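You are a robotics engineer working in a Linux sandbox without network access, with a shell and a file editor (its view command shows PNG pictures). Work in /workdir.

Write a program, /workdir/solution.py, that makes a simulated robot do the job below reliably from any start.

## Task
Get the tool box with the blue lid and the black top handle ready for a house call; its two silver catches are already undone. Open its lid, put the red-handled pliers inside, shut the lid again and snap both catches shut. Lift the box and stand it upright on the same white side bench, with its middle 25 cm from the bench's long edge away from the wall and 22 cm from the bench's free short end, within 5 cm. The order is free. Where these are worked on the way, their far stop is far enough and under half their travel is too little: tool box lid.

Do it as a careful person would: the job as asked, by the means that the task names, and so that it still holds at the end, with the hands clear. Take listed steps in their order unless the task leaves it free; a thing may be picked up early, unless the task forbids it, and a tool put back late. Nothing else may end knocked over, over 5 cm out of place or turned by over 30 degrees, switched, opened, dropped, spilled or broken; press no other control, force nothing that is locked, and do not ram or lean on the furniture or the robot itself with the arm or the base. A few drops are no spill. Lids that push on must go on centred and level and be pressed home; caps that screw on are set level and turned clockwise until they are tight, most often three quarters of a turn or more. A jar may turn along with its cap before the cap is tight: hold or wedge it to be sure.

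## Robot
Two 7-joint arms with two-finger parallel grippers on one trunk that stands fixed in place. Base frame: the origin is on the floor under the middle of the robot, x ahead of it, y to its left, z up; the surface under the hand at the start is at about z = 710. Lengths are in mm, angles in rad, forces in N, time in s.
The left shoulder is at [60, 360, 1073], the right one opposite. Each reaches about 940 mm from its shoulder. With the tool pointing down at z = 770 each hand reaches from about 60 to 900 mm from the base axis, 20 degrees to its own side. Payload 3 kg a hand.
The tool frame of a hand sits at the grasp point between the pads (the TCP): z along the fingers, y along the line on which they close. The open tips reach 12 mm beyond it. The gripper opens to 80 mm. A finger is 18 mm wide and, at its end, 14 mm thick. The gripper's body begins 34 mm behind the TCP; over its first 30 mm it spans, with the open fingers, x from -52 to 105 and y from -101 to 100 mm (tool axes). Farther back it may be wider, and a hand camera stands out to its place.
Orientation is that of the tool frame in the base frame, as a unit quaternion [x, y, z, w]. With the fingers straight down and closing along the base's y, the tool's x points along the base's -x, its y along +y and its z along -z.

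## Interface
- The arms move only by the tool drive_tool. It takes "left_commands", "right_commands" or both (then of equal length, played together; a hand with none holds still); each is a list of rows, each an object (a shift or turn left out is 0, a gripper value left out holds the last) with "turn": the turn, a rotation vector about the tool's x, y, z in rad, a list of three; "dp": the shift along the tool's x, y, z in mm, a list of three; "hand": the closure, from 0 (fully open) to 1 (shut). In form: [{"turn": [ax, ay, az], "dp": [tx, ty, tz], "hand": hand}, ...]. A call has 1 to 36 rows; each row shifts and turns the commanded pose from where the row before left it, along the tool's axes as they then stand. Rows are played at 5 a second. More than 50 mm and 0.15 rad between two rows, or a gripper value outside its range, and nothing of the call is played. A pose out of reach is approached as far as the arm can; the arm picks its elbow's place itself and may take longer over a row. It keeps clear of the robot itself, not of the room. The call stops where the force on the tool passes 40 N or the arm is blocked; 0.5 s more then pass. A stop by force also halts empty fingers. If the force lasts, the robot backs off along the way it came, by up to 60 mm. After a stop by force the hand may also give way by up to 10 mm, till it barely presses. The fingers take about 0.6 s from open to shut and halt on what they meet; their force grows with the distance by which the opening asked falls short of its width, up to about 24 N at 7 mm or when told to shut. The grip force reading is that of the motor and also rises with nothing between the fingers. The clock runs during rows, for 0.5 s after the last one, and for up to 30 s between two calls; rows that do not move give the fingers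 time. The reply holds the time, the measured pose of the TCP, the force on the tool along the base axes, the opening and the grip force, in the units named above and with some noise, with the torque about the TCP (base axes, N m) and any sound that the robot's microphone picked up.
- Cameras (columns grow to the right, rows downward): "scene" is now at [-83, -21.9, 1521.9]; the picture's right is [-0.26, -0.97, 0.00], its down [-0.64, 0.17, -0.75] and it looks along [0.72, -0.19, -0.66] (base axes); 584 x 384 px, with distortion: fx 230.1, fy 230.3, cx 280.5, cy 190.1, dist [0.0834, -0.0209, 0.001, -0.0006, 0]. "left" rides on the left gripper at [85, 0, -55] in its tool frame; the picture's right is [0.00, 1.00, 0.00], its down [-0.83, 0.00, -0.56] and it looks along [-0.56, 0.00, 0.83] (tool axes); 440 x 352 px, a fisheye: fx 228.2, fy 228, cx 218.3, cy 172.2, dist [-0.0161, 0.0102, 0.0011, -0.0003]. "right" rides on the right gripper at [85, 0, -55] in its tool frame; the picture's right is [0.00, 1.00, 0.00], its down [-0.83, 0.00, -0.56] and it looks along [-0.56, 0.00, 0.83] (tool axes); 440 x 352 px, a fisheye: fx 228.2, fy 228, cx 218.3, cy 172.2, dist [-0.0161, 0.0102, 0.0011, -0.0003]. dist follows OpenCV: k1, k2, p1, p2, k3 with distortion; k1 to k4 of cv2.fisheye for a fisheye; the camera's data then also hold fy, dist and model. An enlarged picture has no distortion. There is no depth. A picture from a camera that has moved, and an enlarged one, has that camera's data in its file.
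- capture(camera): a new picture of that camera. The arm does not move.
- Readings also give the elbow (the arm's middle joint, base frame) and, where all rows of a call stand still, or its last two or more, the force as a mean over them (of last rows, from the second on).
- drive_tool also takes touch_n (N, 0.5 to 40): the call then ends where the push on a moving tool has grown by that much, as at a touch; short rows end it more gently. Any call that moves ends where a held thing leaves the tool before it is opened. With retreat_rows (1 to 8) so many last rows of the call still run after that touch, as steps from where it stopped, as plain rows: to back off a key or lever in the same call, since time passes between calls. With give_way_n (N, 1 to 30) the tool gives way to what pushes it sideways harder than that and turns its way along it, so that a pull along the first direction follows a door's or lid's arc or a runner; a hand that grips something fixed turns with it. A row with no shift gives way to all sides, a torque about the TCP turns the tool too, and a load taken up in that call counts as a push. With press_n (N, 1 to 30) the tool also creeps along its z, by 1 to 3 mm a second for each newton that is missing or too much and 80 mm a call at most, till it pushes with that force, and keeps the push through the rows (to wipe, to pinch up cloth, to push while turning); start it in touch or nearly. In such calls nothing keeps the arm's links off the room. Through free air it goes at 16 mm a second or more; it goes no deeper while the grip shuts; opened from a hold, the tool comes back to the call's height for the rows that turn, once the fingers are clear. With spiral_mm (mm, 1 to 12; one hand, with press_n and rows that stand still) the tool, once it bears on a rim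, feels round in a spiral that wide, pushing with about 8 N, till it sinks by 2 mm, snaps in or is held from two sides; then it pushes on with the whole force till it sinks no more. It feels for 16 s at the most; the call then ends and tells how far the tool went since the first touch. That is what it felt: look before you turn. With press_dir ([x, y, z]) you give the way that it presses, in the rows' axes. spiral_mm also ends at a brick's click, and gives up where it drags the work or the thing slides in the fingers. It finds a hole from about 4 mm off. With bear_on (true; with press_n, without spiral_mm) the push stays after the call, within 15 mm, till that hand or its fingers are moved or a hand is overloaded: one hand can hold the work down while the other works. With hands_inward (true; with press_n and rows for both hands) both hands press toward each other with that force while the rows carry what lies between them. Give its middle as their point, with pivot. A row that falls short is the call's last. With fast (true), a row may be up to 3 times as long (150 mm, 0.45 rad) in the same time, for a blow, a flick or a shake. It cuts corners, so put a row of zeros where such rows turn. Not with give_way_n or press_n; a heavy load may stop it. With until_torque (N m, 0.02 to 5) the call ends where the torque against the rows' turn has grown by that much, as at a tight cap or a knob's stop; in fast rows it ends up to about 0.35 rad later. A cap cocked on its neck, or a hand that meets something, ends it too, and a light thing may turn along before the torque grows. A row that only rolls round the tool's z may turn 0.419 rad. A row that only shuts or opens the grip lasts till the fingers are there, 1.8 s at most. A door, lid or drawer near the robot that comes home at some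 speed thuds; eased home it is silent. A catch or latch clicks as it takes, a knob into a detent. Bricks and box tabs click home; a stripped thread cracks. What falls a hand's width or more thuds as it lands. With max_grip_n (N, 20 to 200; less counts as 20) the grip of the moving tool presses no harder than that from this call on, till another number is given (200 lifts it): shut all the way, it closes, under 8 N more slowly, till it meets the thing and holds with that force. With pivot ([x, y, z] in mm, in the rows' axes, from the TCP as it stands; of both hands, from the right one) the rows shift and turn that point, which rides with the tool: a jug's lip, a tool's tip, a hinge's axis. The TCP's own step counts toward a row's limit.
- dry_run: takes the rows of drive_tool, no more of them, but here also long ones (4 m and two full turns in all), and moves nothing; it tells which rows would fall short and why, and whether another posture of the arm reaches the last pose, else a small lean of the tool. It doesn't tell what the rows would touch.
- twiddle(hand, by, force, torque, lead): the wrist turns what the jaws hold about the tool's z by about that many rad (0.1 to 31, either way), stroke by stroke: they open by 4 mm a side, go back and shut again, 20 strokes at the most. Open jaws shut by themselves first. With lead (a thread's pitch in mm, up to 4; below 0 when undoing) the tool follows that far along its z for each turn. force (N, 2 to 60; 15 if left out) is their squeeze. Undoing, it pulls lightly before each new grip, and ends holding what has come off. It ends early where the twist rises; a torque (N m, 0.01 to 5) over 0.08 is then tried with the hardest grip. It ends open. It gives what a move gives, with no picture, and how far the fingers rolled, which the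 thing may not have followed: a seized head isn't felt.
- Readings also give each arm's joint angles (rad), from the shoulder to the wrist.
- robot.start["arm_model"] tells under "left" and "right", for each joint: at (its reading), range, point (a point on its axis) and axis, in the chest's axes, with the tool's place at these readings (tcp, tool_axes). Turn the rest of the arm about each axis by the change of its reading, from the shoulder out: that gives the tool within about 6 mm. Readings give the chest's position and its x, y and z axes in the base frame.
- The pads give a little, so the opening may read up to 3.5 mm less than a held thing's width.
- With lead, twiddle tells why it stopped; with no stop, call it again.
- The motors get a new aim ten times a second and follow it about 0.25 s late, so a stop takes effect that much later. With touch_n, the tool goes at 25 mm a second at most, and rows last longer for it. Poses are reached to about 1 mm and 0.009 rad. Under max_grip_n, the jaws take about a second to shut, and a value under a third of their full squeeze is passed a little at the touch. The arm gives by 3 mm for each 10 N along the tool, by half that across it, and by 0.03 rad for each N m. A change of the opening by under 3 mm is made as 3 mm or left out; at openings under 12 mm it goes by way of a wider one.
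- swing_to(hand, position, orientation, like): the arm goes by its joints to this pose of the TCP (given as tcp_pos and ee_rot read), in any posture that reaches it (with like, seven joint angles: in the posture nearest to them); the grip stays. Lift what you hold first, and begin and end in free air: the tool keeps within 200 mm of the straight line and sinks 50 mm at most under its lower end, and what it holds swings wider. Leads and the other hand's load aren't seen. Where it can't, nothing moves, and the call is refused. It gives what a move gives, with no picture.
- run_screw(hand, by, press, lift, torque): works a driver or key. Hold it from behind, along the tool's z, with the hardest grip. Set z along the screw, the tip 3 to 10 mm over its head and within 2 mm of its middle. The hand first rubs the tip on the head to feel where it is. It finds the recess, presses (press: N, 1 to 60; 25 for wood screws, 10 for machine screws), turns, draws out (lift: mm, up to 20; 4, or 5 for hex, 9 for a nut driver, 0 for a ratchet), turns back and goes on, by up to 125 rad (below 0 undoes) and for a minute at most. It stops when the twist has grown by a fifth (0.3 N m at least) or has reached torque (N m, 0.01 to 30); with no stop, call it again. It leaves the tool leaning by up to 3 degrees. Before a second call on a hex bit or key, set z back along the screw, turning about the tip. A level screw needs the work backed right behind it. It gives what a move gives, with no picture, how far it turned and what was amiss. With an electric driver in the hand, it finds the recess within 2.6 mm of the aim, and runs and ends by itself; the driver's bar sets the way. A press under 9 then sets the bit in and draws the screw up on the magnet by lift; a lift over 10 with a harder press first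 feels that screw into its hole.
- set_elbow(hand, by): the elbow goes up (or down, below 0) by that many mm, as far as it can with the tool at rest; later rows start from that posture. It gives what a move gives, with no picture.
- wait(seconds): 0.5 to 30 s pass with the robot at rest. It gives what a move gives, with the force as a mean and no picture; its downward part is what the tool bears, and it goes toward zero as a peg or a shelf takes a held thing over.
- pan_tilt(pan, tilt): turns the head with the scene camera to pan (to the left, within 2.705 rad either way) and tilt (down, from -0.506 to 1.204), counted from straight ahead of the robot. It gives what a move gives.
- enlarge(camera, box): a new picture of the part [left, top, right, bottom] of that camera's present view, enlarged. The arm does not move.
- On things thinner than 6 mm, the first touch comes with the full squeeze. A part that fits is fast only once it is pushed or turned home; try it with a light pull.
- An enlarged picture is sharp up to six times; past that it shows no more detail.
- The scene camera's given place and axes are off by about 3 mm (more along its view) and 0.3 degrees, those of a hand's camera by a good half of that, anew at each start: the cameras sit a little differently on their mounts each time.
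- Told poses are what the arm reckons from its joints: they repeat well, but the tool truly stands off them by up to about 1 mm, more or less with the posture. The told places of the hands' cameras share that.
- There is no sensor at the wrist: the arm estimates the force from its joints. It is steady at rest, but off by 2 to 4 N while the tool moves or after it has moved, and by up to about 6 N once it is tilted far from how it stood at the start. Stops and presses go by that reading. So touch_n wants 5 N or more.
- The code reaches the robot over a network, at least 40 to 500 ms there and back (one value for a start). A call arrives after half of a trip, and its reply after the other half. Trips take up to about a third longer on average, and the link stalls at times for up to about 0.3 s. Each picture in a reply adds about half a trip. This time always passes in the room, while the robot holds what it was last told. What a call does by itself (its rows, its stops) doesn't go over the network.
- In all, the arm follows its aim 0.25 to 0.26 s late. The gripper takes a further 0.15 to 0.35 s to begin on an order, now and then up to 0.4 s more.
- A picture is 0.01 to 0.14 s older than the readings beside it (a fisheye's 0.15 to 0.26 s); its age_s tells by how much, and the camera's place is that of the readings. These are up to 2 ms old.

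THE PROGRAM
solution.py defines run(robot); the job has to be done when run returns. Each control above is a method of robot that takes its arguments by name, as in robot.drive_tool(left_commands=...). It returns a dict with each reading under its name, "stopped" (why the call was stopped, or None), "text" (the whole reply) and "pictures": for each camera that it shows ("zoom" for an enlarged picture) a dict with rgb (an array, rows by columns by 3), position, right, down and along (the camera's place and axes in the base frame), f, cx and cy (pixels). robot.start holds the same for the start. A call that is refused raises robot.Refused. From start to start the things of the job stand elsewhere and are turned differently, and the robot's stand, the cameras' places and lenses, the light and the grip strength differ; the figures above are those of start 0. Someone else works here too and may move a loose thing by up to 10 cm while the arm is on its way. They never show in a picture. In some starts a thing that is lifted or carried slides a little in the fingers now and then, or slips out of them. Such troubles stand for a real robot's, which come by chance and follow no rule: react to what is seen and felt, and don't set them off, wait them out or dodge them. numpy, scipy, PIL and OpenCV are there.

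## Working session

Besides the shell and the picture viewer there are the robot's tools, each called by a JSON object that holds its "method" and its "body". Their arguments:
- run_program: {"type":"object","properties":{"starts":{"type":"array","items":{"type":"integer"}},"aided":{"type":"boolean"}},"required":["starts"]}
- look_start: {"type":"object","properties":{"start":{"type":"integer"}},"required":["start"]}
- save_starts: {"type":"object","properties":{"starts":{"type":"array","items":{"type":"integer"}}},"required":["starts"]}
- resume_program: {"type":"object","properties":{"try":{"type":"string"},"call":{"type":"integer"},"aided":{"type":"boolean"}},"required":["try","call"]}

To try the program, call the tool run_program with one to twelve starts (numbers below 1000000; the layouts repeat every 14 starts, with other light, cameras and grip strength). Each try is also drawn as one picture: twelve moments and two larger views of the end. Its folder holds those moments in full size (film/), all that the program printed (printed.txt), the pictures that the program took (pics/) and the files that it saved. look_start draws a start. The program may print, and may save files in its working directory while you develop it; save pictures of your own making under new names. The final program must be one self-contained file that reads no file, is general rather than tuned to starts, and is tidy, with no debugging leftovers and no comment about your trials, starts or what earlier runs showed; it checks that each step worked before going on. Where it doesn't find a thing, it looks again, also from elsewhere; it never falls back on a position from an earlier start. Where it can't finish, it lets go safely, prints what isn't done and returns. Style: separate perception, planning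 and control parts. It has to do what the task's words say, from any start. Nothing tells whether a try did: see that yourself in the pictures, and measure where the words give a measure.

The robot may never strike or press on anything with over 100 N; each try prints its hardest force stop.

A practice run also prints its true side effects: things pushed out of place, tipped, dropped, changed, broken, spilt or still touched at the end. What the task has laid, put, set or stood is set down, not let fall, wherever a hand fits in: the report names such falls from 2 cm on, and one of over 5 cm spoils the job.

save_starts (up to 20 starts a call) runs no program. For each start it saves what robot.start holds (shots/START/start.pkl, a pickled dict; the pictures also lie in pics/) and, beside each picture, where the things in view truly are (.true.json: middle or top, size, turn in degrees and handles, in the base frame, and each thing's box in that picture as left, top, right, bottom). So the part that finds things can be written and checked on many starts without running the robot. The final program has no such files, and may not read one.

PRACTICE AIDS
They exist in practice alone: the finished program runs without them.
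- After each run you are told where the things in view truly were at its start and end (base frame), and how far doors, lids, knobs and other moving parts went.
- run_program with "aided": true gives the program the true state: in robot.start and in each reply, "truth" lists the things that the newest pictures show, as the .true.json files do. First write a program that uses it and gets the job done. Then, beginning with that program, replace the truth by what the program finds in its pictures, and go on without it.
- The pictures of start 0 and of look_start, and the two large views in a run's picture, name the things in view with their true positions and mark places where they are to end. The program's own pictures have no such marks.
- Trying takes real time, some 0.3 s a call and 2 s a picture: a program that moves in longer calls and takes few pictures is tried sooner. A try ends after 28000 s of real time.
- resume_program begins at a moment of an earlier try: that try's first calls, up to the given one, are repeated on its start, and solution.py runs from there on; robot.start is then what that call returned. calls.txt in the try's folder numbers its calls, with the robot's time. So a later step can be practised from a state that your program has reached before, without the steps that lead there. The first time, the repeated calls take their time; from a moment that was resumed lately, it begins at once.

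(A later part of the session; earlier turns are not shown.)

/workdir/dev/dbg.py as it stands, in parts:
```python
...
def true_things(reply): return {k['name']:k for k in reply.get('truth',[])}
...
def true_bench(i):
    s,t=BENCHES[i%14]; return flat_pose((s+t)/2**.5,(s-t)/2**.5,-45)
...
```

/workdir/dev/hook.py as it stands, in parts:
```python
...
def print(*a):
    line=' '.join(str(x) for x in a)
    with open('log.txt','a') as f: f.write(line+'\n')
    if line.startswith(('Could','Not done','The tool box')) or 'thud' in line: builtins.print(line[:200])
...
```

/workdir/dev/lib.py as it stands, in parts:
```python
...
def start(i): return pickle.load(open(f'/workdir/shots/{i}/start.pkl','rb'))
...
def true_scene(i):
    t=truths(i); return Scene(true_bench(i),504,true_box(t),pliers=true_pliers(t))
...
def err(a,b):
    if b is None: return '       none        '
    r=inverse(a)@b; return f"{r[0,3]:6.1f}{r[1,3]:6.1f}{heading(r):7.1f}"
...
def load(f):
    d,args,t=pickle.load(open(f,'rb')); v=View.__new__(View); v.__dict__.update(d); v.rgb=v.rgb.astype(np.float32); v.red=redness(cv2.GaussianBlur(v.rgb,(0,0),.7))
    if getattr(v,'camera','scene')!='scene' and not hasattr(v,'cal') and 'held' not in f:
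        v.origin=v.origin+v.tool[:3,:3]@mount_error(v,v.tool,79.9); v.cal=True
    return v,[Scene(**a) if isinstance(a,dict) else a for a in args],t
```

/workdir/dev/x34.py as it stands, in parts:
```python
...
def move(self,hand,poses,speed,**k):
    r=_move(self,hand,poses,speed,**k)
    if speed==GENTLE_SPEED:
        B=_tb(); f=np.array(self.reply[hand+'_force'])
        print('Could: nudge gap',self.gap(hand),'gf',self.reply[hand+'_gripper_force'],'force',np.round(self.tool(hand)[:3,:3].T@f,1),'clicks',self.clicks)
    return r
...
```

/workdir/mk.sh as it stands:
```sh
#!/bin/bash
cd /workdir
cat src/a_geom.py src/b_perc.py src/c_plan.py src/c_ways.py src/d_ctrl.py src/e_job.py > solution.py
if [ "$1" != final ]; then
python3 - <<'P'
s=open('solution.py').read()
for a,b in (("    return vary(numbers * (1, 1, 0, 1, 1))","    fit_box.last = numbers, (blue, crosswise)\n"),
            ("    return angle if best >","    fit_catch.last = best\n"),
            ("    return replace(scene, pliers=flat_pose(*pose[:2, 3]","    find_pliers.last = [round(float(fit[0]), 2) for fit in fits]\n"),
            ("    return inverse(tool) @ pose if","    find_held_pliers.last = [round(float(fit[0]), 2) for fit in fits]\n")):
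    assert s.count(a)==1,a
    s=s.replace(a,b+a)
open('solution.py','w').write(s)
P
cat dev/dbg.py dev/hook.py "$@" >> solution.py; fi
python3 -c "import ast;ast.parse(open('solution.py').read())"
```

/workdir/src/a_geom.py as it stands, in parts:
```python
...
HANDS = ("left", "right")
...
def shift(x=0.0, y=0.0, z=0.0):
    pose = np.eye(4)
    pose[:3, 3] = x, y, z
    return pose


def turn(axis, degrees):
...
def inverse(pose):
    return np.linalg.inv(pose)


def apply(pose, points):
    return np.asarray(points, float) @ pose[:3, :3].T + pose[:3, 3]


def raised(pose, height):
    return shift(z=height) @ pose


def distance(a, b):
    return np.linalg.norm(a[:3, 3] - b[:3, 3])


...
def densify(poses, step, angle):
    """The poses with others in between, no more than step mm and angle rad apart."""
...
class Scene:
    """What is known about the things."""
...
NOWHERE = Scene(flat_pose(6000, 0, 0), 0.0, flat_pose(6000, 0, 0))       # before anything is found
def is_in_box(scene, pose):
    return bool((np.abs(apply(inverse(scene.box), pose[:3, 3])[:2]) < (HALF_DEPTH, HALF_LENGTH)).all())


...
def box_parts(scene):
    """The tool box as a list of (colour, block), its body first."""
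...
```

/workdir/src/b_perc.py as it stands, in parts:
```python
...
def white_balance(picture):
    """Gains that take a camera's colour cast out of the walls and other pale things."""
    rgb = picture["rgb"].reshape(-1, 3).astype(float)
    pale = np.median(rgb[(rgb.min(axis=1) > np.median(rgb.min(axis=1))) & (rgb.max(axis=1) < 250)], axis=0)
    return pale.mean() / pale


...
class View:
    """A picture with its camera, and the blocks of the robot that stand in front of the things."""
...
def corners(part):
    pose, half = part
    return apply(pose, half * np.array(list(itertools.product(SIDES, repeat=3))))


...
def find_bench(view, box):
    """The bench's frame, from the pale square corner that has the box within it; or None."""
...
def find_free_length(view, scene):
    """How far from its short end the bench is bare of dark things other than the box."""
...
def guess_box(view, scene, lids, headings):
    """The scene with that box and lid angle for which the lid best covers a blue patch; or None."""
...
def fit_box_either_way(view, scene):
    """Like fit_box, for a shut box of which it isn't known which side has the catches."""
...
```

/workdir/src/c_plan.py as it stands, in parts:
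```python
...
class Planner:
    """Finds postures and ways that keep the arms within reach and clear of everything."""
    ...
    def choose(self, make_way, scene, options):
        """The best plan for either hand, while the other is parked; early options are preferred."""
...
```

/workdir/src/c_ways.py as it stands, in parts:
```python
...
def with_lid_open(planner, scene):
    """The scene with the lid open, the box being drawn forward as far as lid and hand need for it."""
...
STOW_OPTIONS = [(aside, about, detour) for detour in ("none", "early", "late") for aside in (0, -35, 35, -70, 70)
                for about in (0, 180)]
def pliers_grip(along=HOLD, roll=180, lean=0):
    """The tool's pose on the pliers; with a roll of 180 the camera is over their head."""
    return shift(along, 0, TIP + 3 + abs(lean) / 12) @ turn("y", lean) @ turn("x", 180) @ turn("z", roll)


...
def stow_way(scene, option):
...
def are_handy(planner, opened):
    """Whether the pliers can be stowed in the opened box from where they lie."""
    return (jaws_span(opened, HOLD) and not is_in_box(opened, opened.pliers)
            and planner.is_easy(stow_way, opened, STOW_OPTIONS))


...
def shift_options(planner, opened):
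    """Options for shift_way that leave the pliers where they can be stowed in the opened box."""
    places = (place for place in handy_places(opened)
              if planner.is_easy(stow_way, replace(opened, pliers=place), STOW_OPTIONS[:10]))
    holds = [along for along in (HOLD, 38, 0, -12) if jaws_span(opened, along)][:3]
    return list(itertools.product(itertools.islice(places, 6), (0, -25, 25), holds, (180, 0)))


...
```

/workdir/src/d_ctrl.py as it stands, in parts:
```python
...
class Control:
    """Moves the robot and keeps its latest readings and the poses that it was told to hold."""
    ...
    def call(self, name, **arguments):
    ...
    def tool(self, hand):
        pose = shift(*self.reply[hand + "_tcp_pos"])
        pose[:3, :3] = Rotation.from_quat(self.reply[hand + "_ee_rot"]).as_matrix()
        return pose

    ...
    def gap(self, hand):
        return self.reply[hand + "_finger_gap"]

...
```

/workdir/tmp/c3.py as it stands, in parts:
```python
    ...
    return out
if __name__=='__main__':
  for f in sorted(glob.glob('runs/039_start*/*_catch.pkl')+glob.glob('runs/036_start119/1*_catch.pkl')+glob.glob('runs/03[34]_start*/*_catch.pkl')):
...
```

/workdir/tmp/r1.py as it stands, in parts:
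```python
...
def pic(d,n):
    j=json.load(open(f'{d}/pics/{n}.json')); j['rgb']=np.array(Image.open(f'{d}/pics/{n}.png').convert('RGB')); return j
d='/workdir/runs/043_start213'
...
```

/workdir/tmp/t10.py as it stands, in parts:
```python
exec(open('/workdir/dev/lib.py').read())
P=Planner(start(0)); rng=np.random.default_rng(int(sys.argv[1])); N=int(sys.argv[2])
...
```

View /workdir/runs/046_start218/film.png

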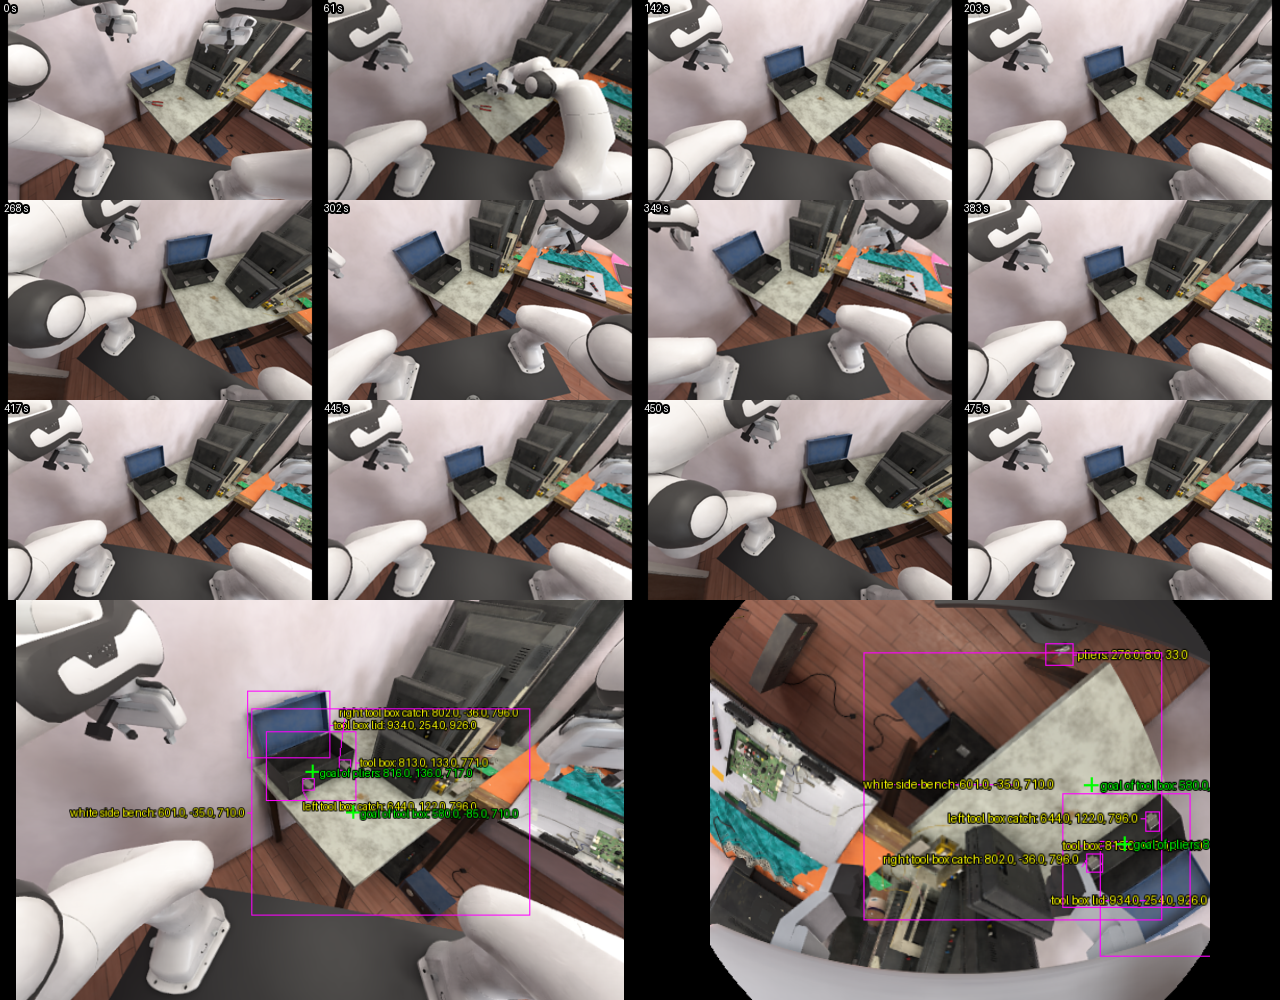

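```bash
cd /workdir && sed -n 1,100p runs/046_start218/calls.txt | tr '\n' ';'; ls runs/046_start218/pics | grep png | head -30 | tr '\n' ' '; cat > tmp/r2.py <<'P'
exec(open('/workdir/dev/lib.py').read())
def pic(d,n):
    j=json.load(open(f'{d}/pics/{n}.json')); j['rgb']=np.array(Image.open(f'{d}/pics/{n}.png').convert('RGB')); return j
def views(d):
    gains={c:white_balance(pic(d,'000_'+c)) for c in ('scene','left','right')}
    names=sorted(os.path.basename(f)[:-4] for f in glob.glob(d+'/pics/*.png') if not os.path.basename(f).startswith('000'))
    def V(n):
        c=n.split('_')[1]; c='scene' if c=='zoom' else c
        return View(c,pic(d,n),gains[c])
    return names,V
if __name__=='__main__':
  for d in sys.argv[1:]:
    i=int(d.split('start')[1].strip('/'))%14
    names,V=views(d); g=guess_box(V(names[0]),NOWHERE,[0],range(0,180,5)); s=fit_box_either_way(V(names[1]),g)
    if s is None: print(d,'nobox'); continue
    b=find_bench(V(names[2]),s.box); s=replace(s,bench=b); fl=find_free_length(V(names[2]),s)
    print(d,i,'box',err(true_scene(i).box,s.box),'bench',err(true_bench(i),b),'free',fl)
P
python3 tmp/r2.py runs/046_start* runs/043_start*
```

```text
1 2.1 s swing_to;2 4.0 s swing_to;3 5.0 s pan_tilt;4 6.1 s wait;5 6.2 s capture;6 6.3 s enlarge;7 7.7 s pan_tilt;8 8.8 s wait;9 8.8 s capture;10 11.4 s pan_tilt;11 12.5 s wait;12 12.6 s capture;13 12.7 s enlarge;14 18.6 s swing_to;15 20.5 s swing_to;16 21.5 s wait;17 21.6 s capture;18 24.0 s drive_tool;19 26.4 s drive_tool;20 28.5 s drive_tool;21 30.9 s drive_tool;22 33.5 s drive_tool;23 35.2 s drive_tool;24 37.8 s drive_tool;25 38.9 s wait;26 39.0 s capture;27 41.5 s swing_to;28 43.5 s swing_to;29 45.6 s swing_to;30 47.4 s swing_to;31 49.1 s swing_to;32 50.2 s wait;33 50.3 s capture;34 52.1 s drive_tool;35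 54.7 s drive_tool;36 56.7 s drive_tool;37 59.3 s drive_tool;38 61.2 s drive_tool;39 63.0 s drive_tool;40 64.1 s wait;41 64.2 s capture;42 68.4 s swing_to;43 70.1 s swing_to;44 71.8 s swing_to;45 73.6 s swing_to;46 76.1 s swing_to;47 77.8 s swing_to;48 80.2 s swing_to;49 81.3 s wait;50 81.4 s capture;51 84.3 s drive_tool;52 86.9 s drive_tool;53 88.5 s drive_tool;54 96.2 s drive_tool;55 98.0 s drive_tool;56 101.2 s drive_tool;57 103.0 s drive_tool;58 104.0 s wait;59 104.1 s capture;60 112.8 s swing_to;61 114.3 s swing_to;62 115.4 s wait;63 115.4 s capture;64 117.9 s drive_tool;65 120.3 s drive_tool;66 122.4 s drive_tool;67 126.8 s drive_tool;68 128.3 s wait;69 130.1 s drive_tool;70 134.3 s drive_tool;71 135.9 s swing_to;72 137.4 s swing_to;73 138.5 s pan_tilt;74 139.6 s wait;75 139.6 s capture;76 139.8 s enlarge;77 141.2 s pan_tilt;78 142.3 s wait;79 142.4 s capture;80 143.7 s pan_tilt;81 144.8 s wait;82 144.8 s capture;83 146.5 s pan_tilt;84 147.5 s wait;85 147.6 s capture;86 148.7 s wait;87 148.8 s capture;88 149.9 s wait;89 150.0 s capture;90 152.4 s swing_to;91 154.7 s swing_to;92 155.8 s wait;93 155.9 s capture;94 157.8 s swing_to;95 158.9 s wait;96 159.0 s capture;97 160.9 s swing_to;98 161.9 s wait;99 162.0 s capture;100 165.0 s swing_to;000_left.png 000_right.png 000_scene.png 006_scene.png 007_zoom.png 010_scene.png 013_scene.png 014_zoom.png 019_left.png 031_left.png 040_right.png 050_right.png 062_left.png 074_left.png 079_left.png 094_scene.png 095_zoom.png 098_scene.png 101_scene.png 104_scene.png 106_left.png 108_right.png 113_left.png 116_left.png 119_left.png 125_scene.png 126_zoom.png 129_scene.png 132_scene.png 135_scene.png runs/046_start217 7 box    0.7   1.1   -0.1 bench    1.0  -1.8   -0.1 free 516.0
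runs/046_start218 8 box   -2.5  -4.5    0.1 bench   -4.4   2.2   -0.2 free 507.0
runs/046_start219 9 box    0.8   0.2   -0.0 bench   -2.5  -1.4   -0.6 free 510.0
runs/046_start220 10 box   -4.5   0.3    0.2 bench   -0.2   5.5   -0.3 free 510.0
runs/046_start221 11 box    2.4  -1.7 -179.7 bench    0.1  -3.1   -0.0 free 513.0
runs/046_start222 12 box   -4.2  -1.8    0.4 bench    6.9   1.9    0.1 free 510.0
runs/046_start223 13 box    6.1   7.8    0.2 bench    5.7  -1.6   -0.6 free 510.0
runs/046_start227 3 box   -1.2  -5.2   -0.0 bench    2.3   3.2    0.1 free 513.0
runs/046_start230 6 box    1.2   2.4    0.1 bench   -4.5  -3.4   -0.4 free 513.0
runs/046_start236 12 box    2.1  -2.1    0.2 bench   -1.7   1.9   -0.2 free 516.0
runs/043_start210 0 box   -3.3  -6.6    0.2 bench    7.6   2.9    0.7 free 516.0
runs/043_start211 1 box   -0.4   2.1    0.3 bench    4.5   1.8   -0.3 free 507.0
runs/043_start212 2 box   -3.6   1.5    0.2 bench    2.5   4.2    0.1 free 510.0
runs/043_start213 3 box    2.1  -1.0    0.2 bench   -0.5   2.4   -0.5 free 516.0
runs/043_start214 4 box   -1.2  -0.3   -0.1 bench    0.8   0.5    0.2 free 510.0
runs/043_start215 5 box   -2.6  -1.4   -0.1 bench    2.9   4.1   -0.2 free 510.0
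runs/043_start216 6 box    2.8   0.3    0.5 bench   -1.0  -5.0    0.3 free 513.0
```

```bash
cd /workdir && for r in 046_start236 046_start230 043_start210; do echo $r; grep -n -B1 -A1 "wait" runs/$r/calls.txt | awk '{print $1,$4}' | sed 's/^[0-9]*[-:]//' | tr '\n' ';' | grep -o "[0-9]* drive_tool;[0-9]* wait;[0-9]* drive_tool"; done
cat > dev/x36.py <<'P'

def run(robot):
    r=robot.start
    for h in HANDS:
        T=shift(*r[h+'_tcp_pos']); T[:3,:3]=Rotation.from_quat(r[h+'_ee_rot']).as_matrix()
        builtins.print(h,T[:3,3],'x',T[:3,0],'gap',r[h+'_finger_gap'],r[h+'_gripper_force'])
    builtins.print([l for l in r['text'].split('\n') if l.startswith(('stopped','heard'))], r['time_s'])
    builtins.print(true_things(r).get('pliers'))
    for k in range(3):
        r=robot.capture(camera='scene'); p=true_things(r).get('pliers')
        builtins.print(r['time_s'],p and (p['centre'],p['yaw'],p['tilt']))
P
./mk.sh dev/x36.py
```

```text
046_start236
58 drive_tool;59 wait;60 drive_tool
046_start230
56 drive_tool;57 wait;58 drive_tool
78 drive_tool;79 wait;80 drive_tool
043_start210
23 drive_tool;24 wait;25 drive_tool
77 drive_tool;78 wait;79 drive_tool
```

{"method": "resume_program", "body": {"try": "046_start218", "call": 67, "aided": true}}

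```text
start 218: the program crashed; ended at 127 s after 1 calls; force stops 0; side effects: pliers on the floor; field box was dragged, not carried; picture: runs/047_start218/film.png
truly, at the start (base frame, mm): tool box lid middle [839.0, 160.0, 874.0], turned to -0.0 degrees (shut 0.0, open 105.0); pliers middle [590.0, 117.0, 718.0], turned 90.0 degrees; tool box middle [838.0, 160.0, 771.0], turned -45.0 degrees; left tool box catch middle [669.0, 149.0, 796.0], turned to 90.0 degrees (shut 0.0, open 90.0); right tool box catch middle [828.0, -9.0, 796.0], turned to 90.0 degrees (shut 0.0, open 90.0); white side bench top [601.0, -35.0, 710.0], turned -135.0 degrees
truly, at the end (base frame, mm): tool box lid middle [934.0, 254.0, 926.0], turned to 105.0 degrees (shut 0.0, open 105.0); pliers middle [494.0, 109.0, 790.0], turned -119.0 degrees; tool box middle [813.0, 133.0, 771.0], turned -45.0 degrees; left tool box catch middle [644.0, 122.0, 796.0], turned to 90.0 degrees (shut 0.0, open 90.0); right tool box catch middle [802.0, -36.0, 796.0], turned to 90.0 degrees (shut 0.0, open 90.0); white side bench top [601.0, -35.0, 710.0], turned -135.0 degrees; portable television middle [830.0, -288.0, 835.0], turned -135.0 degrees
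truly, parts that move: tool box lid turns from 0 (shut) to 105 (open) degrees: -0 at the start, -0 to 105 on the way, 105 at the end; left tool box catch turns from 0 (shut) to 90 (open) degrees: 90 at the start, 90 to 90 on the way, 90 at the end; right tool box catch turns from 0 (shut) to 90 (open) degrees: 90 at the start, 90 to 90 on the way, 90 at the end
left [543.5  15.4 951.6] x [0. 1. 0.] gap 42.9 0.1
right [ 330.2 -450.3 1202.7] x [-1.  0.  0.] gap 80.2 0.1
['heard: thud', 'stopped in row 18 (left hand): the held thing left the tool; the commanded pose is now the measured one'] 126.8
{'name': 'pliers', 'centre': [500.0, 91.0, 795.0], 'size': [173.0, 40.0, 16.0], 'yaw': -176.0, 'tilt': 84, 'foot_top_z': [707.0, 884.0], 'handles': [[501.0, 86.0, 836.0]]}
Traceback (most recent call last):
  File "solution.py", line 1717, in run
    builtins.print(r['time_s'],p and (p['centre'],p['yaw'],p['tilt']))
                   ~^^^^^^^^^^
KeyError: 'time_s'
```

```bash
cd /workdir && cat > dev/x36.py <<'P'

def run(robot):
    r=robot.start
    for h in HANDS:
        T=shift(*r[h+'_tcp_pos']); T[:3,:3]=Rotation.from_quat(r[h+'_ee_rot']).as_matrix()
        if r[h+'_finger_gap']<70: builtins.print(h,T[:3,3],'x',T[:3,0],'gap',r[h+'_finger_gap'],r[h+'_gripper_force'])
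    builtins.print(true_things(r).get('pliers'))
    robot.wait(seconds=2)
    builtins.print(true_things(robot.capture(camera='scene')).get('pliers'))
P
./mk.sh dev/x36.py; grep -l "held thing left" runs/0[23]*/log.txt | while read f; do echo $f; grep -A7 -B3 "held thing left the tool; the comm" $f | grep -v "^Could" | cut -c1-170; done | head -120
```

```text
runs/036_start115/log.txt
[258] plan right 0.2 [True, 0, -90]
 #19 right box [0.99, 1.0] dz -0.3 lid 0.0 prior 2.3,-0.2,0.3deg fit 1.5,0.1,0.1deg true lid -0.0
  gap 17.8 gf 33.0
  [275] drive_tool ['stopped in row 16 (right hand): the held thing left the tool; the commanded pose is now the measured one'] {'l': 79.5, 'r': 0.0}
 #21 scene box [0.99, 0.98] dz -2.0 lid 0.0 prior 3.3,6.8,1.2deg fit 2.5,4.4,0.0deg true lid -0.0
[286] plan left 0.3 [True, 0, 90]
 #22 left box [1.0, 0.98] dz -0.0 lid 0.0 prior 2.5,4.4,0.0deg fit 0.4,1.4,0.3deg true lid -0.0
  gap 17.8 gf 33.1
 #24 scene box [0.98, 0.98] dz -2.0 lid 0.0 prior 6.6,7.5,-0.0deg fit 2.8,4.7,-0.1deg true lid -0.0
The tool box is packed, latched and in its place.
runs/036_start12/log.txt
[67] plan left 1.7 [0, 0, 'none']
 #9 left pliers [0.92, 0.51] 3.1,1.3,0.3deg at [279.4 357.5] 143 spread -0
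  gap 53.2 gf 38.2
  [91] drive_tool ['stopped in row 8 (left hand): the held thing left the tool; the commanded pose is now the measured one'] {'l': 0.0, 'r': 80.0}
 #11 scene box [0.9, 1.0] dz 6.2 lid 105.0 prior -7.6,1.6,0.7deg fit -4.6,0.3,-0.2deg true lid 105.0
 #13 scene pliers [0.95, 0.52] 6.9,3.2,-0.6deg at [252.8 341.3] 133 spread 0
[107] plan left 1.7 [0, 0, 'none']
 #14 left pliers [0.92, 0.51] 3.5,0.1,1.5deg at [257.4 341. ] 135 spread 0
  gap 53.2 gf 37.9
  [134] drive_tool ['heard: thud', 'stopped in row 23 (left hand): the held thing left the tool; the commanded pose is now the measured one'] {'l': 22.0, 'r': 80.0}
 #16 scene box [0.93, 1.0] dz 6.3 lid 105.3 prior -7.3,17.0,4.8deg fit -4.5,0.4,-0.1deg true lid 105.0
 #18 scene pliers [0.95, 0.5] 7.0,1.2,-0.8deg at [313.9 321.9] 166 spread 0
[151] plan left 1.7 [0, 0, 'none']
 #19 left pliers [0.92, 0.49] 3.7,0.7,0.3deg at [317.2 321.7] 167 spread -0
  gap 53.2 gf 38.2
  [176] drive_tool ['stopped in row 17 (left hand): the held thing left the tool; the commanded pose is now the measured one'] {'l': 0.0, 'r': 80.0}
 #21 scene box [0.89, 0.99] dz 5.8 lid 105.7 prior -7.7,-1.2,-0.1deg fit -5.0,0.1,-0.2deg true lid 105.0
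 #23 scene pliers [0.95, 0.38] 5.6,23.4,2.8deg at [266.5 334.5] 118 spread 8
[193] plan left 1.7 [0, 0, 'none']
 #24 left pliers [0.91, 0.37] 3.7,19.5,4.6deg at [270.9 334.4] 120 spread 8
  gap 53.6 gf 37.8
 #25 held [0.82, 0.82, 0.82] (array([-1.5, -1. ,  0.4]), array([0. , 1.6, 1. ])) true tilt 179
 #26 held [0.77, 0.77, 0.77] (array([-3.3, -1. ,  1.2]), array([0. , 2.8, 2. ])) true tilt 179
--
[366] plan left 0.7 [True, 0, 90]
 #35 left box [0.93, 1.0] dz -1.3 lid 0.0 prior -1.2,0.5,0.2deg fit 0.1,-0.1,0.4deg true lid -0.0
  gap 18.0 gf 38.1
  [391] drive_tool ['stopped in row 14 (left hand): the held thing left the tool; the commanded pose is now the measured one'] {'l': 0.0, 'r': 79.6}
 #37 scene box [0.99, 0.99] dz 6.0 lid 0.0 prior -7.8,5.0,-0.0deg fit -3.5,0.9,-0.3deg true lid -0.0
[404] plan left 0.3 [True, 0, 90]
 #38 left box [0.91, 1.0] dz -1.3 lid 0.0 prior -3.5,0.9,-0.3deg fit 0.1,-0.3,0.1deg true lid -0.0
  gap 18.0 gf 38.3
 #40 scene box [0.99, 0.99] dz 5.0 lid 0.0 prior -6.6,-0.3,0.4deg fit -3.0,0.8,-0.2deg true lid -0.0
The tool box is packed, latched and in its place.
```

{"method": "resume_program", "body": {"try": "046_start236", "call": 58, "aided": true}}

```text
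start 236: the program ran to its end; ended at 111 s after 2 calls; force stops 0; side effects: pliers was dropped, not set down; field box was dragged, not carried; pliers was let fall 5 cm into its place; picture: runs/048_start236/film.png
truly, at the start (base frame, mm): tool box lid middle [818.0, 25.0, 874.0], turned to -0.0 degrees (shut 0.0, open 105.0); pliers middle [352.0, -116.0, 718.0], turned 114.0 degrees; tool box middle [817.0, 26.0, 771.0], turned -121.0 degrees; left tool box catch middle [766.0, 187.0, 796.0], turned to 90.0 degrees (shut 0.0, open 90.0); right tool box catch middle [651.0, -5.0, 796.0], turned to 90.0 degrees (shut 0.0, open 90.0); white side bench top [566.0, -71.0, 710.0], turned -135.0 degrees
truly, at the end (base frame, mm): tool box lid middle [910.0, -28.0, 926.0], turned to 105.0 degrees (shut 0.0, open 105.0); pliers middle [519.0, -125.0, 718.0], turned 49.0 degrees; tool box middle [761.0, 59.0, 771.0], turned -120.0 degrees; left tool box catch middle [707.0, 219.0, 796.0], turned to 90.0 degrees (shut 0.0, open 90.0); right tool box catch middle [595.0, 25.0, 796.0], turned to 90.0 degrees (shut 0.0, open 90.0); white side bench top [566.0, -71.0, 710.0], turned -135.0 degrees; portable television middle [795.0, -324.0, 835.0], turned -135.0 degrees
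truly, parts that move: tool box lid turns from 0 (shut) to 105 (open) degrees: -0 at the start, -0 to 105 on the way, 105 at the end; left tool box catch turns from 0 (shut) to 90 (open) degrees: 90 at the start, 90 to 90 on the way, 90 at the end; right tool box catch turns from 0 (shut) to 90 (open) degrees: 90 at the start, 90 to 90 on the way, 90 at the end
left [ 433.6 -106.3  866.6] x [ 0.1  1.  -0. ] gap 43.4 0.1
{'name': 'pliers', 'centre': [515.0, -117.0, 732.0], 'size': [173.0, 40.0, 16.0], 'yaw': 44.0, 'tilt': 14, 'foot_top_z': [708.0, 756.0], 'handles': [[480.0, -139.0, 736.0]]}
{'name': 'pliers', 'centre': [519.0, -125.0, 718.0], 'size': [173.0, 40.0, 16.0], 'yaw': 49.0, 'tilt': 1, 'foot_top_z': [708.0, 727.0], 'handles': [[487.0, -151.0, 717.0]]}
```

{"method": "resume_program", "body": {"try": "046_start230", "call": 78, "aided": true}}

```text
start 230: the program ran to its end; ended at 148 s after 2 calls; force stops 0; side effects: none; picture: runs/049_start230/film.png
truly, at the start (base frame, mm): tool box lid middle [751.0, -14.0, 874.0], turned to -0.0 degrees (shut 0.0, open 105.0); pliers middle [403.0, -176.0, 718.0], turned -36.0 degrees; tool box middle [751.0, -14.0, 771.0], turned -134.0 degrees; left tool box catch middle [737.0, 155.0, 796.0], turned to 90.0 degrees (shut 0.0, open 90.0); right tool box catch middle [581.0, -6.0, 796.0], turned to 90.0 degrees (shut 0.0, open 90.0); white side bench top [601.0, -35.0, 710.0], turned -135.0 degrees; portable television middle [830.0, -288.0, 835.0], turned -135.0 degrees
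truly, at the end (base frame, mm): tool box lid middle [868.0, -127.0, 926.0], turned to 105.0 degrees (shut 0.0, open 105.0); pliers middle [397.0, -171.0, 718.0], turned -36.0 degrees; tool box middle [743.0, -8.0, 771.0], turned -134.0 degrees; left tool box catch middle [728.0, 161.0, 796.0], turned to 90.0 degrees (shut 0.0, open 90.0); right tool box catch middle [574.0, -2.0, 796.0], turned to 90.0 degrees (shut 0.0, open 90.0)
truly, parts that move: tool box lid turns from 0 (shut) to 105 (open) degrees: -0 at the start, -0 to 105 on the way, 105 at the end; left tool box catch turns from 0 (shut) to 90 (open) degrees: 90 at the start, 90 to 90 on the way, 90 at the end; right tool box catch turns from 0 (shut) to 90 (open) degrees: 90 at the start, 90 to 90 on the way, 90 at the end
left [ 382.3 -154.3  779.8] x [ 0.8 -0.6  0. ] gap 0.0 19.5
{'name': 'pliers', 'centre': [397.0, -171.0, 718.0], 'size': [173.0, 40.0, 16.0], 'yaw': -36.0, 'tilt': 1, 'foot_top_z': [708.0, 727.0], 'handles': [[369.0, -140.0, 717.0]]}
{'name': 'pliers', 'centre': [397.0, -171.0, 718.0], 'size': [173.0, 40.0, 16.0], 'yaw': -36.0, 'tilt': 1, 'foot_top_z': [708.0, 727.0], 'handles': [[369.0, -140.0, 717.0]]}
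```

```bash
cd /workdir && cat > dev/x37.py <<'P'

def run(robot):
    st=pickle.load(open('/workdir/shots/213/start.pkl','rb'))
    now=dict(robot.start); robot.start=st
    c=Control(robot,None); c.reply.update(now); c.aim={h:c.tool(h) for h in HANDS}
    h='left'
    def show():
        r=c.reply; p=true_things(r).get('pliers'); T=c.tool(h)
        builtins.print(r['time_s'],T[:3,3],'gap',c.gap(h),r[h+'_gripper_force'],'F',r[h+'_force'],p and (apply(inverse(T),p['centre']),p['yaw'],p['tilt']),r['stopped'])
    show()
    T=c.tool(h); c.move(h,[raised(T,20)],65); show()
    for k in range(1,5):
        P=raised(T,20).copy(); P[:2,3]+=(np.array([433.6,-106.3])-T[:2,3])*k/4
        c.move(h,[P],65); show()
    for k in range(8):
        ok=c.move(h,[raised(c.aim[h],26)],65); show()
        if not ok: break
    for k in range(6):
        c.call('wait',seconds=1); c.call('capture',camera=h); show()
P
./mk.sh dev/x37.py
```

```text
(no output)
```

{"method": "resume_program", "body": {"try": "046_start236", "call": 57, "aided": true}}

```text
start 236: the program ran to its end; ended at 128 s after 25 calls; force stops 0; side effects: pliers is still touched; pliers/arm is still touched; field box was dragged, not carried; picture: runs/050_start236/film.png
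truly, at the start (base frame, mm): tool box lid middle [818.0, 25.0, 874.0], turned to -0.0 degrees (shut 0.0, open 105.0); pliers middle [352.0, -116.0, 718.0], turned 114.0 degrees; tool box middle [817.0, 26.0, 771.0], turned -121.0 degrees; left tool box catch middle [766.0, 187.0, 796.0], turned to 90.0 degrees (shut 0.0, open 90.0); right tool box catch middle [651.0, -5.0, 796.0], turned to 90.0 degrees (shut 0.0, open 90.0); white side bench top [566.0, -71.0, 710.0], turned -135.0 degrees
truly, at the end (base frame, mm): tool box lid middle [909.0, -28.0, 926.0], turned to 105.0 degrees (shut 0.0, open 105.0); pliers middle [428.0, -81.0, 944.0], turned 114.0 degrees; tool box middle [760.0, 59.0, 771.0], turned -120.0 degrees; left tool box catch middle [707.0, 219.0, 796.0], turned to 90.0 degrees (shut 0.0, open 90.0); right tool box catch middle [594.0, 25.0, 796.0], turned to 90.0 degrees (shut 0.0, open 90.0); white side bench top [566.0, -71.0, 710.0], turned -135.0 degrees; portable television middle [795.0, -324.0, 835.0], turned -135.0 degrees
truly, parts that move: tool box lid turns from 0 (shut) to 105 (open) degrees: -0 at the start, -0 to 105 on the way, 105 at the end; left tool box catch turns from 0 (shut) to 90 (open) degrees: 90 at the start, 90 to 90 on the way, 90 at the end; right tool box catch turns from 0 (shut) to 90 (open) degrees: 90 at the start, 90 to 90 on the way, 90 at the end
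103.9 [ 356.5 -141.5  726.3] gap 53.1 44.7 F [0.6, 0.4, -0.2] (array([25.7,  7.6,  8.2]), 114.0, 1) None
105.0 [ 356.4 -141.8  746.5] gap 53.1 44.6 F [-0.1, 1.2, -2.2] (array([24.9,  7.4,  8.6]), 114.0, 1) None
106.0 [ 375.4 -133.   746.4] gap 53.1 44.9 F [-0.6, 0.4, -3.6] (array([26. ,  7.9,  8.4]), 114.0, 1) None
107.0 [ 394.6 -124.1  746.3] gap 53.1 44.7 F [-0.1, 0.6, -1.1] (array([25.3,  7.3,  8.3]), 114.0, 1) None
108.0 [ 413.5 -115.2  746.4] gap 53.1 44.9 F [0.2, -3.5, -3.0] (array([25.3,  7.5,  8.4]), 114.0, 1) None
109.2 [ 433.4 -106.7  747.5] gap 53.1 45.3 F [-0.4, -0.7, -2.8] (array([25.8,  7.7,  8.5]), 114.0, 1) None
110.2 [ 432.8 -106.4  773.2] gap 53.1 44.7 F [1.4, -1.1, -1.8] (array([25.2,  8.2,  8.3]), 114.0, 1) None
111.2 [ 433.2 -106.   799.1] gap 53.1 44.6 F [1.3, -0.8, -1.6] (array([25.4,  6.7,  9.2]), 114.0, 1) None
112.2 [ 432.  -107.1  825. ] gap 53.1 44.8 F [0.3, -0.9, -3.5] (array([25.5,  6.9,  9.1]), 114.0, 1) None
113.2 [ 432.3 -107.1  851.5] gap 53.1 44.4 F [2.0, -1.7, -2.2] (array([25.2,  7.6,  9.6]), 114.0, 0) None
114.2 [ 432.3 -107.   876.9] gap 53.1 44.8 F [-0.1, -0.8, -2.7] (array([25.1,  7.5, 11. ]), 114.0, 3) None
115.2 [ 432.2 -106.8  903.4] gap 53.1 44.5 F [1.0, 0.0, -2.1] (array([25.8,  8. , 11.5]), 114.0, 3) None
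116.2 [ 432.1 -107.5  929.2] gap 53.1 44.6 F [1.1, -0.7, -2.6] (array([25.4,  7.9, 11.3]), 114.0, 3) None
117.3 [ 431.9 -107.3  955.1] gap 53.1 44.7 F [0.4, -1.2, -2.9] (array([25.6,  7.1, 11.2]), 114.0, 3) None
118.9 [ 431.6 -107.4  955.2] gap 53.1 45.0 F [0.8, -1.3, -1.9] (array([25.6,  7.4, 11.3]), 114.0, 3) None
120.7 [ 431.6 -107.4  955.2] gap 53.1 44.5 F [0.6, -1.4, -1.9] (array([25.6,  7.4, 11.3]), 114.0, 3) None
122.5 [ 431.6 -107.4  955.2] gap 53.1 44.5 F [0.8, -1.4, -1.8] (array([25.6,  7.4, 11.3]), 114.0, 3) None
124.3 [ 431.6 -107.4  955.2] gap 53.1 44.3 F [0.9, -1.2, -1.8] (array([25.6,  7.4, 11.3]), 114.0, 3) None
126.1 [ 431.6 -107.4  955.2] gap 53.1 45.0 F [0.8, -1.2, -2.0] (array([25.6,  7.4, 11.3]), 114.0, 3) None
127.9 [ 431.6 -107.4  955.2] gap 53.1 44.8 F [0.8, -1.4, -2.1] (array([25.6,  7.4, 11.3]), 114.0, 4) None
```

```bash
cd /workdir && cat > dev/x37.py <<'P'

def run(robot):
    st=pickle.load(open('/workdir/shots/213/start.pkl','rb'))
    now=dict(robot.start); robot.start=st
    c=Control(robot,None); c.reply.update(now); c.aim={h:c.tool(h) for h in HANDS}
    h='left'
    def show():
        r=c.reply; p=true_things(r).get('pliers'); T=c.tool(h)
        builtins.print(r['time_s'],T[:3,3],'gap',c.gap(h),r[h+'_gripper_force'],'F',r[h+'_force'],p and (apply(inverse(T),p['centre']),p['yaw'],p['tilt']),r['stopped'])
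    show()
    T=c.tool(h); P=raised(T,20)@turn('z',30); P[:2,3]=(433.6,-106.3)
    c.move(h,[raised(T,20),P,raised(P,204)],65,**OPT); show()
    for k in range(2):
        c.call('wait',seconds=1); c.call('capture',camera=h); show()
OPT={}
P
./mk.sh dev/x37.py
```

```text
(no output)
```

{"method": "resume_program", "body": {"try": "046_start236", "call": 57, "aided": true}}

```text
start 236: the program ran to its end; ended at 113 s after 5 calls; force stops 0; side effects: pliers is still touched; pliers/arm is still touched; field box was dragged, not carried; picture: runs/051_start236/film.png
truly, at the start (base frame, mm): tool box lid middle [818.0, 25.0, 874.0], turned to -0.0 degrees (shut 0.0, open 105.0); pliers middle [352.0, -116.0, 718.0], turned 114.0 degrees; tool box middle [817.0, 26.0, 771.0], turned -121.0 degrees; left tool box catch middle [766.0, 187.0, 796.0], turned to 90.0 degrees (shut 0.0, open 90.0); right tool box catch middle [651.0, -5.0, 796.0], turned to 90.0 degrees (shut 0.0, open 90.0); white side bench top [566.0, -71.0, 710.0], turned -135.0 degrees
truly, at the end (base frame, mm): tool box lid middle [909.0, -28.0, 926.0], turned to 105.0 degrees (shut 0.0, open 105.0); pliers middle [443.0, -83.0, 941.0], turned 84.0 degrees; tool box middle [760.0, 59.0, 771.0], turned -120.0 degrees; left tool box catch middle [707.0, 219.0, 796.0], turned to 90.0 degrees (shut 0.0, open 90.0); right tool box catch middle [594.0, 25.0, 796.0], turned to 90.0 degrees (shut 0.0, open 90.0); white side bench top [566.0, -71.0, 710.0], turned -135.0 degrees; portable television middle [795.0, -324.0, 835.0], turned -135.0 degrees
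truly, parts that move: tool box lid turns from 0 (shut) to 105 (open) degrees: -0 at the start, -0 to 105 on the way, 105 at the end; left tool box catch turns from 0 (shut) to 90 (open) degrees: 90 at the start, 90 to 90 on the way, 90 at the end; right tool box catch turns from 0 (shut) to 90 (open) degrees: 90 at the start, 90 to 90 on the way, 90 at the end
103.9 [ 356.5 -141.5  726.3] gap 53.1 44.7 F [0.6, 0.4, -0.2] (array([25.7,  7.6,  8.2]), 114.0, 1) None
109.6 [ 432.9 -107.7  950.2] gap 53.1 44.5 F [0.1, -1.8, -3.4] (array([25.6,  7.6,  9.2]), 84.0, 1) None
111.2 [ 432.8 -107.8  950.2] gap 53.1 44.9 F [0.2, -1.7, -3.1] (array([25.7,  7.7,  9.1]), 84.0, 0) None
113.0 [ 432.8 -107.8  950.2] gap 53.1 44.3 F [0.2, -1.7, -3.1] (array([25.7,  7.7,  9.1]), 84.0, 0) None
```

```bash
cd /workdir && grep -h " held " runs/0[23]*/log.txt | sed 's/.*true tilt //' | tr '\n' ' '; cat > tmp/t11.py <<'P'
exec(open('/workdir/dev/lib.py').read())
P=Planner(start(0)); out={}
for i in range(14):
    s=true_scene(i); o=with_lid_open(P,s)
    if distance(s.box,o.box)>1: o=replace(o,box=o.box@shift(6))
    first=o.pliers
    if not are_handy(P,o): o=replace(o,pliers=P.choose(shift_way,s,shift_options(P,o)).option[0])
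    out[i]=(s.__dict__,o.__dict__)
pickle.dump(out,open('/workdir/tmp/opened.pkl','wb'))
P
cat > tmp/t12.py <<'P'
exec(open('/workdir/dev/lib.py').read())
P=Planner(start(0)); D=pickle.load(open('/workdir/tmp/opened.pkl','rb')); ims=[]
for i in range(14):
    s,o=[Scene(**d) for d in D[i]]; t0=time.time(); p=P.choose(stow_way,o,STOW_OPTIONS); t0=time.time()-t0
    im=np.full((420,290,3),255,np.uint8); px=lambda q:tuple(np.round(apply(inverse(o.bench),q)[:2]*(.5,-.5)+(15,410)).astype(int).tolist())
    cv2.rectangle(im,px(apply(o.bench,(0,0,0))),px(apply(o.bench,(510,800,0))),(0,0,0))
    for n,b in box_parts(o)[:2]: cv2.polylines(im,[cv2.convexHull(np.array([px(c) for c in corners(b)]))],True,(0,0,255) if n=='blue' else (0,0,0))
    def pl(T,c): cv2.line(im,px(apply(T,(-87,0,0))),px(apply(T,(87,0,0))),c); cv2.circle(im,px(apply(T,(-87,0,0))),3,c,-1)
    pl(s.pliers,(180,180,180))
    if p:
        w=[q@inverse(pliers_grip()) for q,_ in stow_way(o,p.option)[1:-1]]
        for T in w: pl(T,(255,0,0) if T[2,3]>800 else (0,160,0))
        hi=[apply(inverse(o.bench),T[:3,3]) for T in densify(w,10,.1) if T[2,3]>800 and not is_in_box(o,T)]
        print(i,p.hand,round(p.cost,1),p.option,'edge',round(min(h[:2].min() for h in hi)),'high len',10*len(hi),f'{t0:.0f}s')
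    cv2.putText(im,str(i),(20,30),0,.7,(0,0,0)); ims.append(im)
show(ims,5)
P
export OMP_NUM_THREADS=1 OPENBLAS_NUM_THREADS=1; python3 tmp/t11.py && python3 tmp/t12.py
```

```text
0 2 0 1 0 0 0 1 1 1 0 0 0 0 0 0   [275] drive_tool ['stopped in row 16 (right hand): the held thing left the tool; the commanded pose is now the measured one'] {'l': 79.5, 'r': 0.0} Could not carry the box to its place: stopped in row 16 (right hand): the held thing left the tool; the commanded pose is now the measured one 0 0 0 2 1 0 0 0   [91] drive_tool ['stopped in row 8 (left hand): the held thing left the tool; the commanded pose is now the measured one'] {'l': 0.0, 'r': 80.0} Could not put the pliers in: stopped in row 8 (left hand): the held thing left the tool; the commanded pose is now the measured one   [134] drive_tool ['heard: thud', 'stopped in row 23 (left hand): the held thing left the tool; the commanded pose is now the measured one'] {'l': 22.0, 'r': 80.0} Could not put the pliers in: stopped in row 23 (left hand): the held thing left the tool; the commanded pose is now the measured one   [176] drive_tool ['stopped in row 17 (left hand): the held thing left the tool; the commanded pose is now the measured one'] {'l': 0.0, 'r': 80.0} Could not put the pliers in: stopped in row 17 (left hand): the held thing left the tool; the commanded pose is now the measured one 179 179   [391] drive_tool ['stopped in row 14 (left hand): the held thing left the tool; the commanded pose is now the measured one'] {'l': 0.0, 'r': 79.6} Could not carry the box to its place: stopped in row 14 (left hand): the held thing left the tool; the commanded pose is now the measured one 24 25 0 left 1.8 (35, 0, 'none') edge 103 high len 290 7s
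1 left 1.6 (-35, 180, 'none') edge 77 high len 330 7s
2 left 1.5 (0, 180, 'none') edge 173 high len 340 8s
3 left 1.7 (0, 0, 'none') edge 72 high len 340 8s
4 left 1.7 (0, 0, 'none') edge 149 high len 320 8s
5 right 3.5 (70, 0, 'early') edge 148 high len 330 7s
6 left 1.9 (0, 0, 'none') edge 68 high len 320 10s
7 right 1.7 (35, 0, 'none') edge 70 high len 340 8s
8 left 1.6 (-35, 180, 'none') edge 110 high len 330 7s
9 right 1.8 (70, 180, 'none') edge 132 high len 330 8s
10 left 1.7 (-35, 0, 'none') edge 106 high len 370 8s
11 left 1.6 (-35, 180, 'none') edge 190 high len 330 7s
12 left 1.7 (0, 0, 'none') edge 101 high len 380 8s
13 left 1.7 (0, 180, 'none') edge 182 high len 380 8s
```

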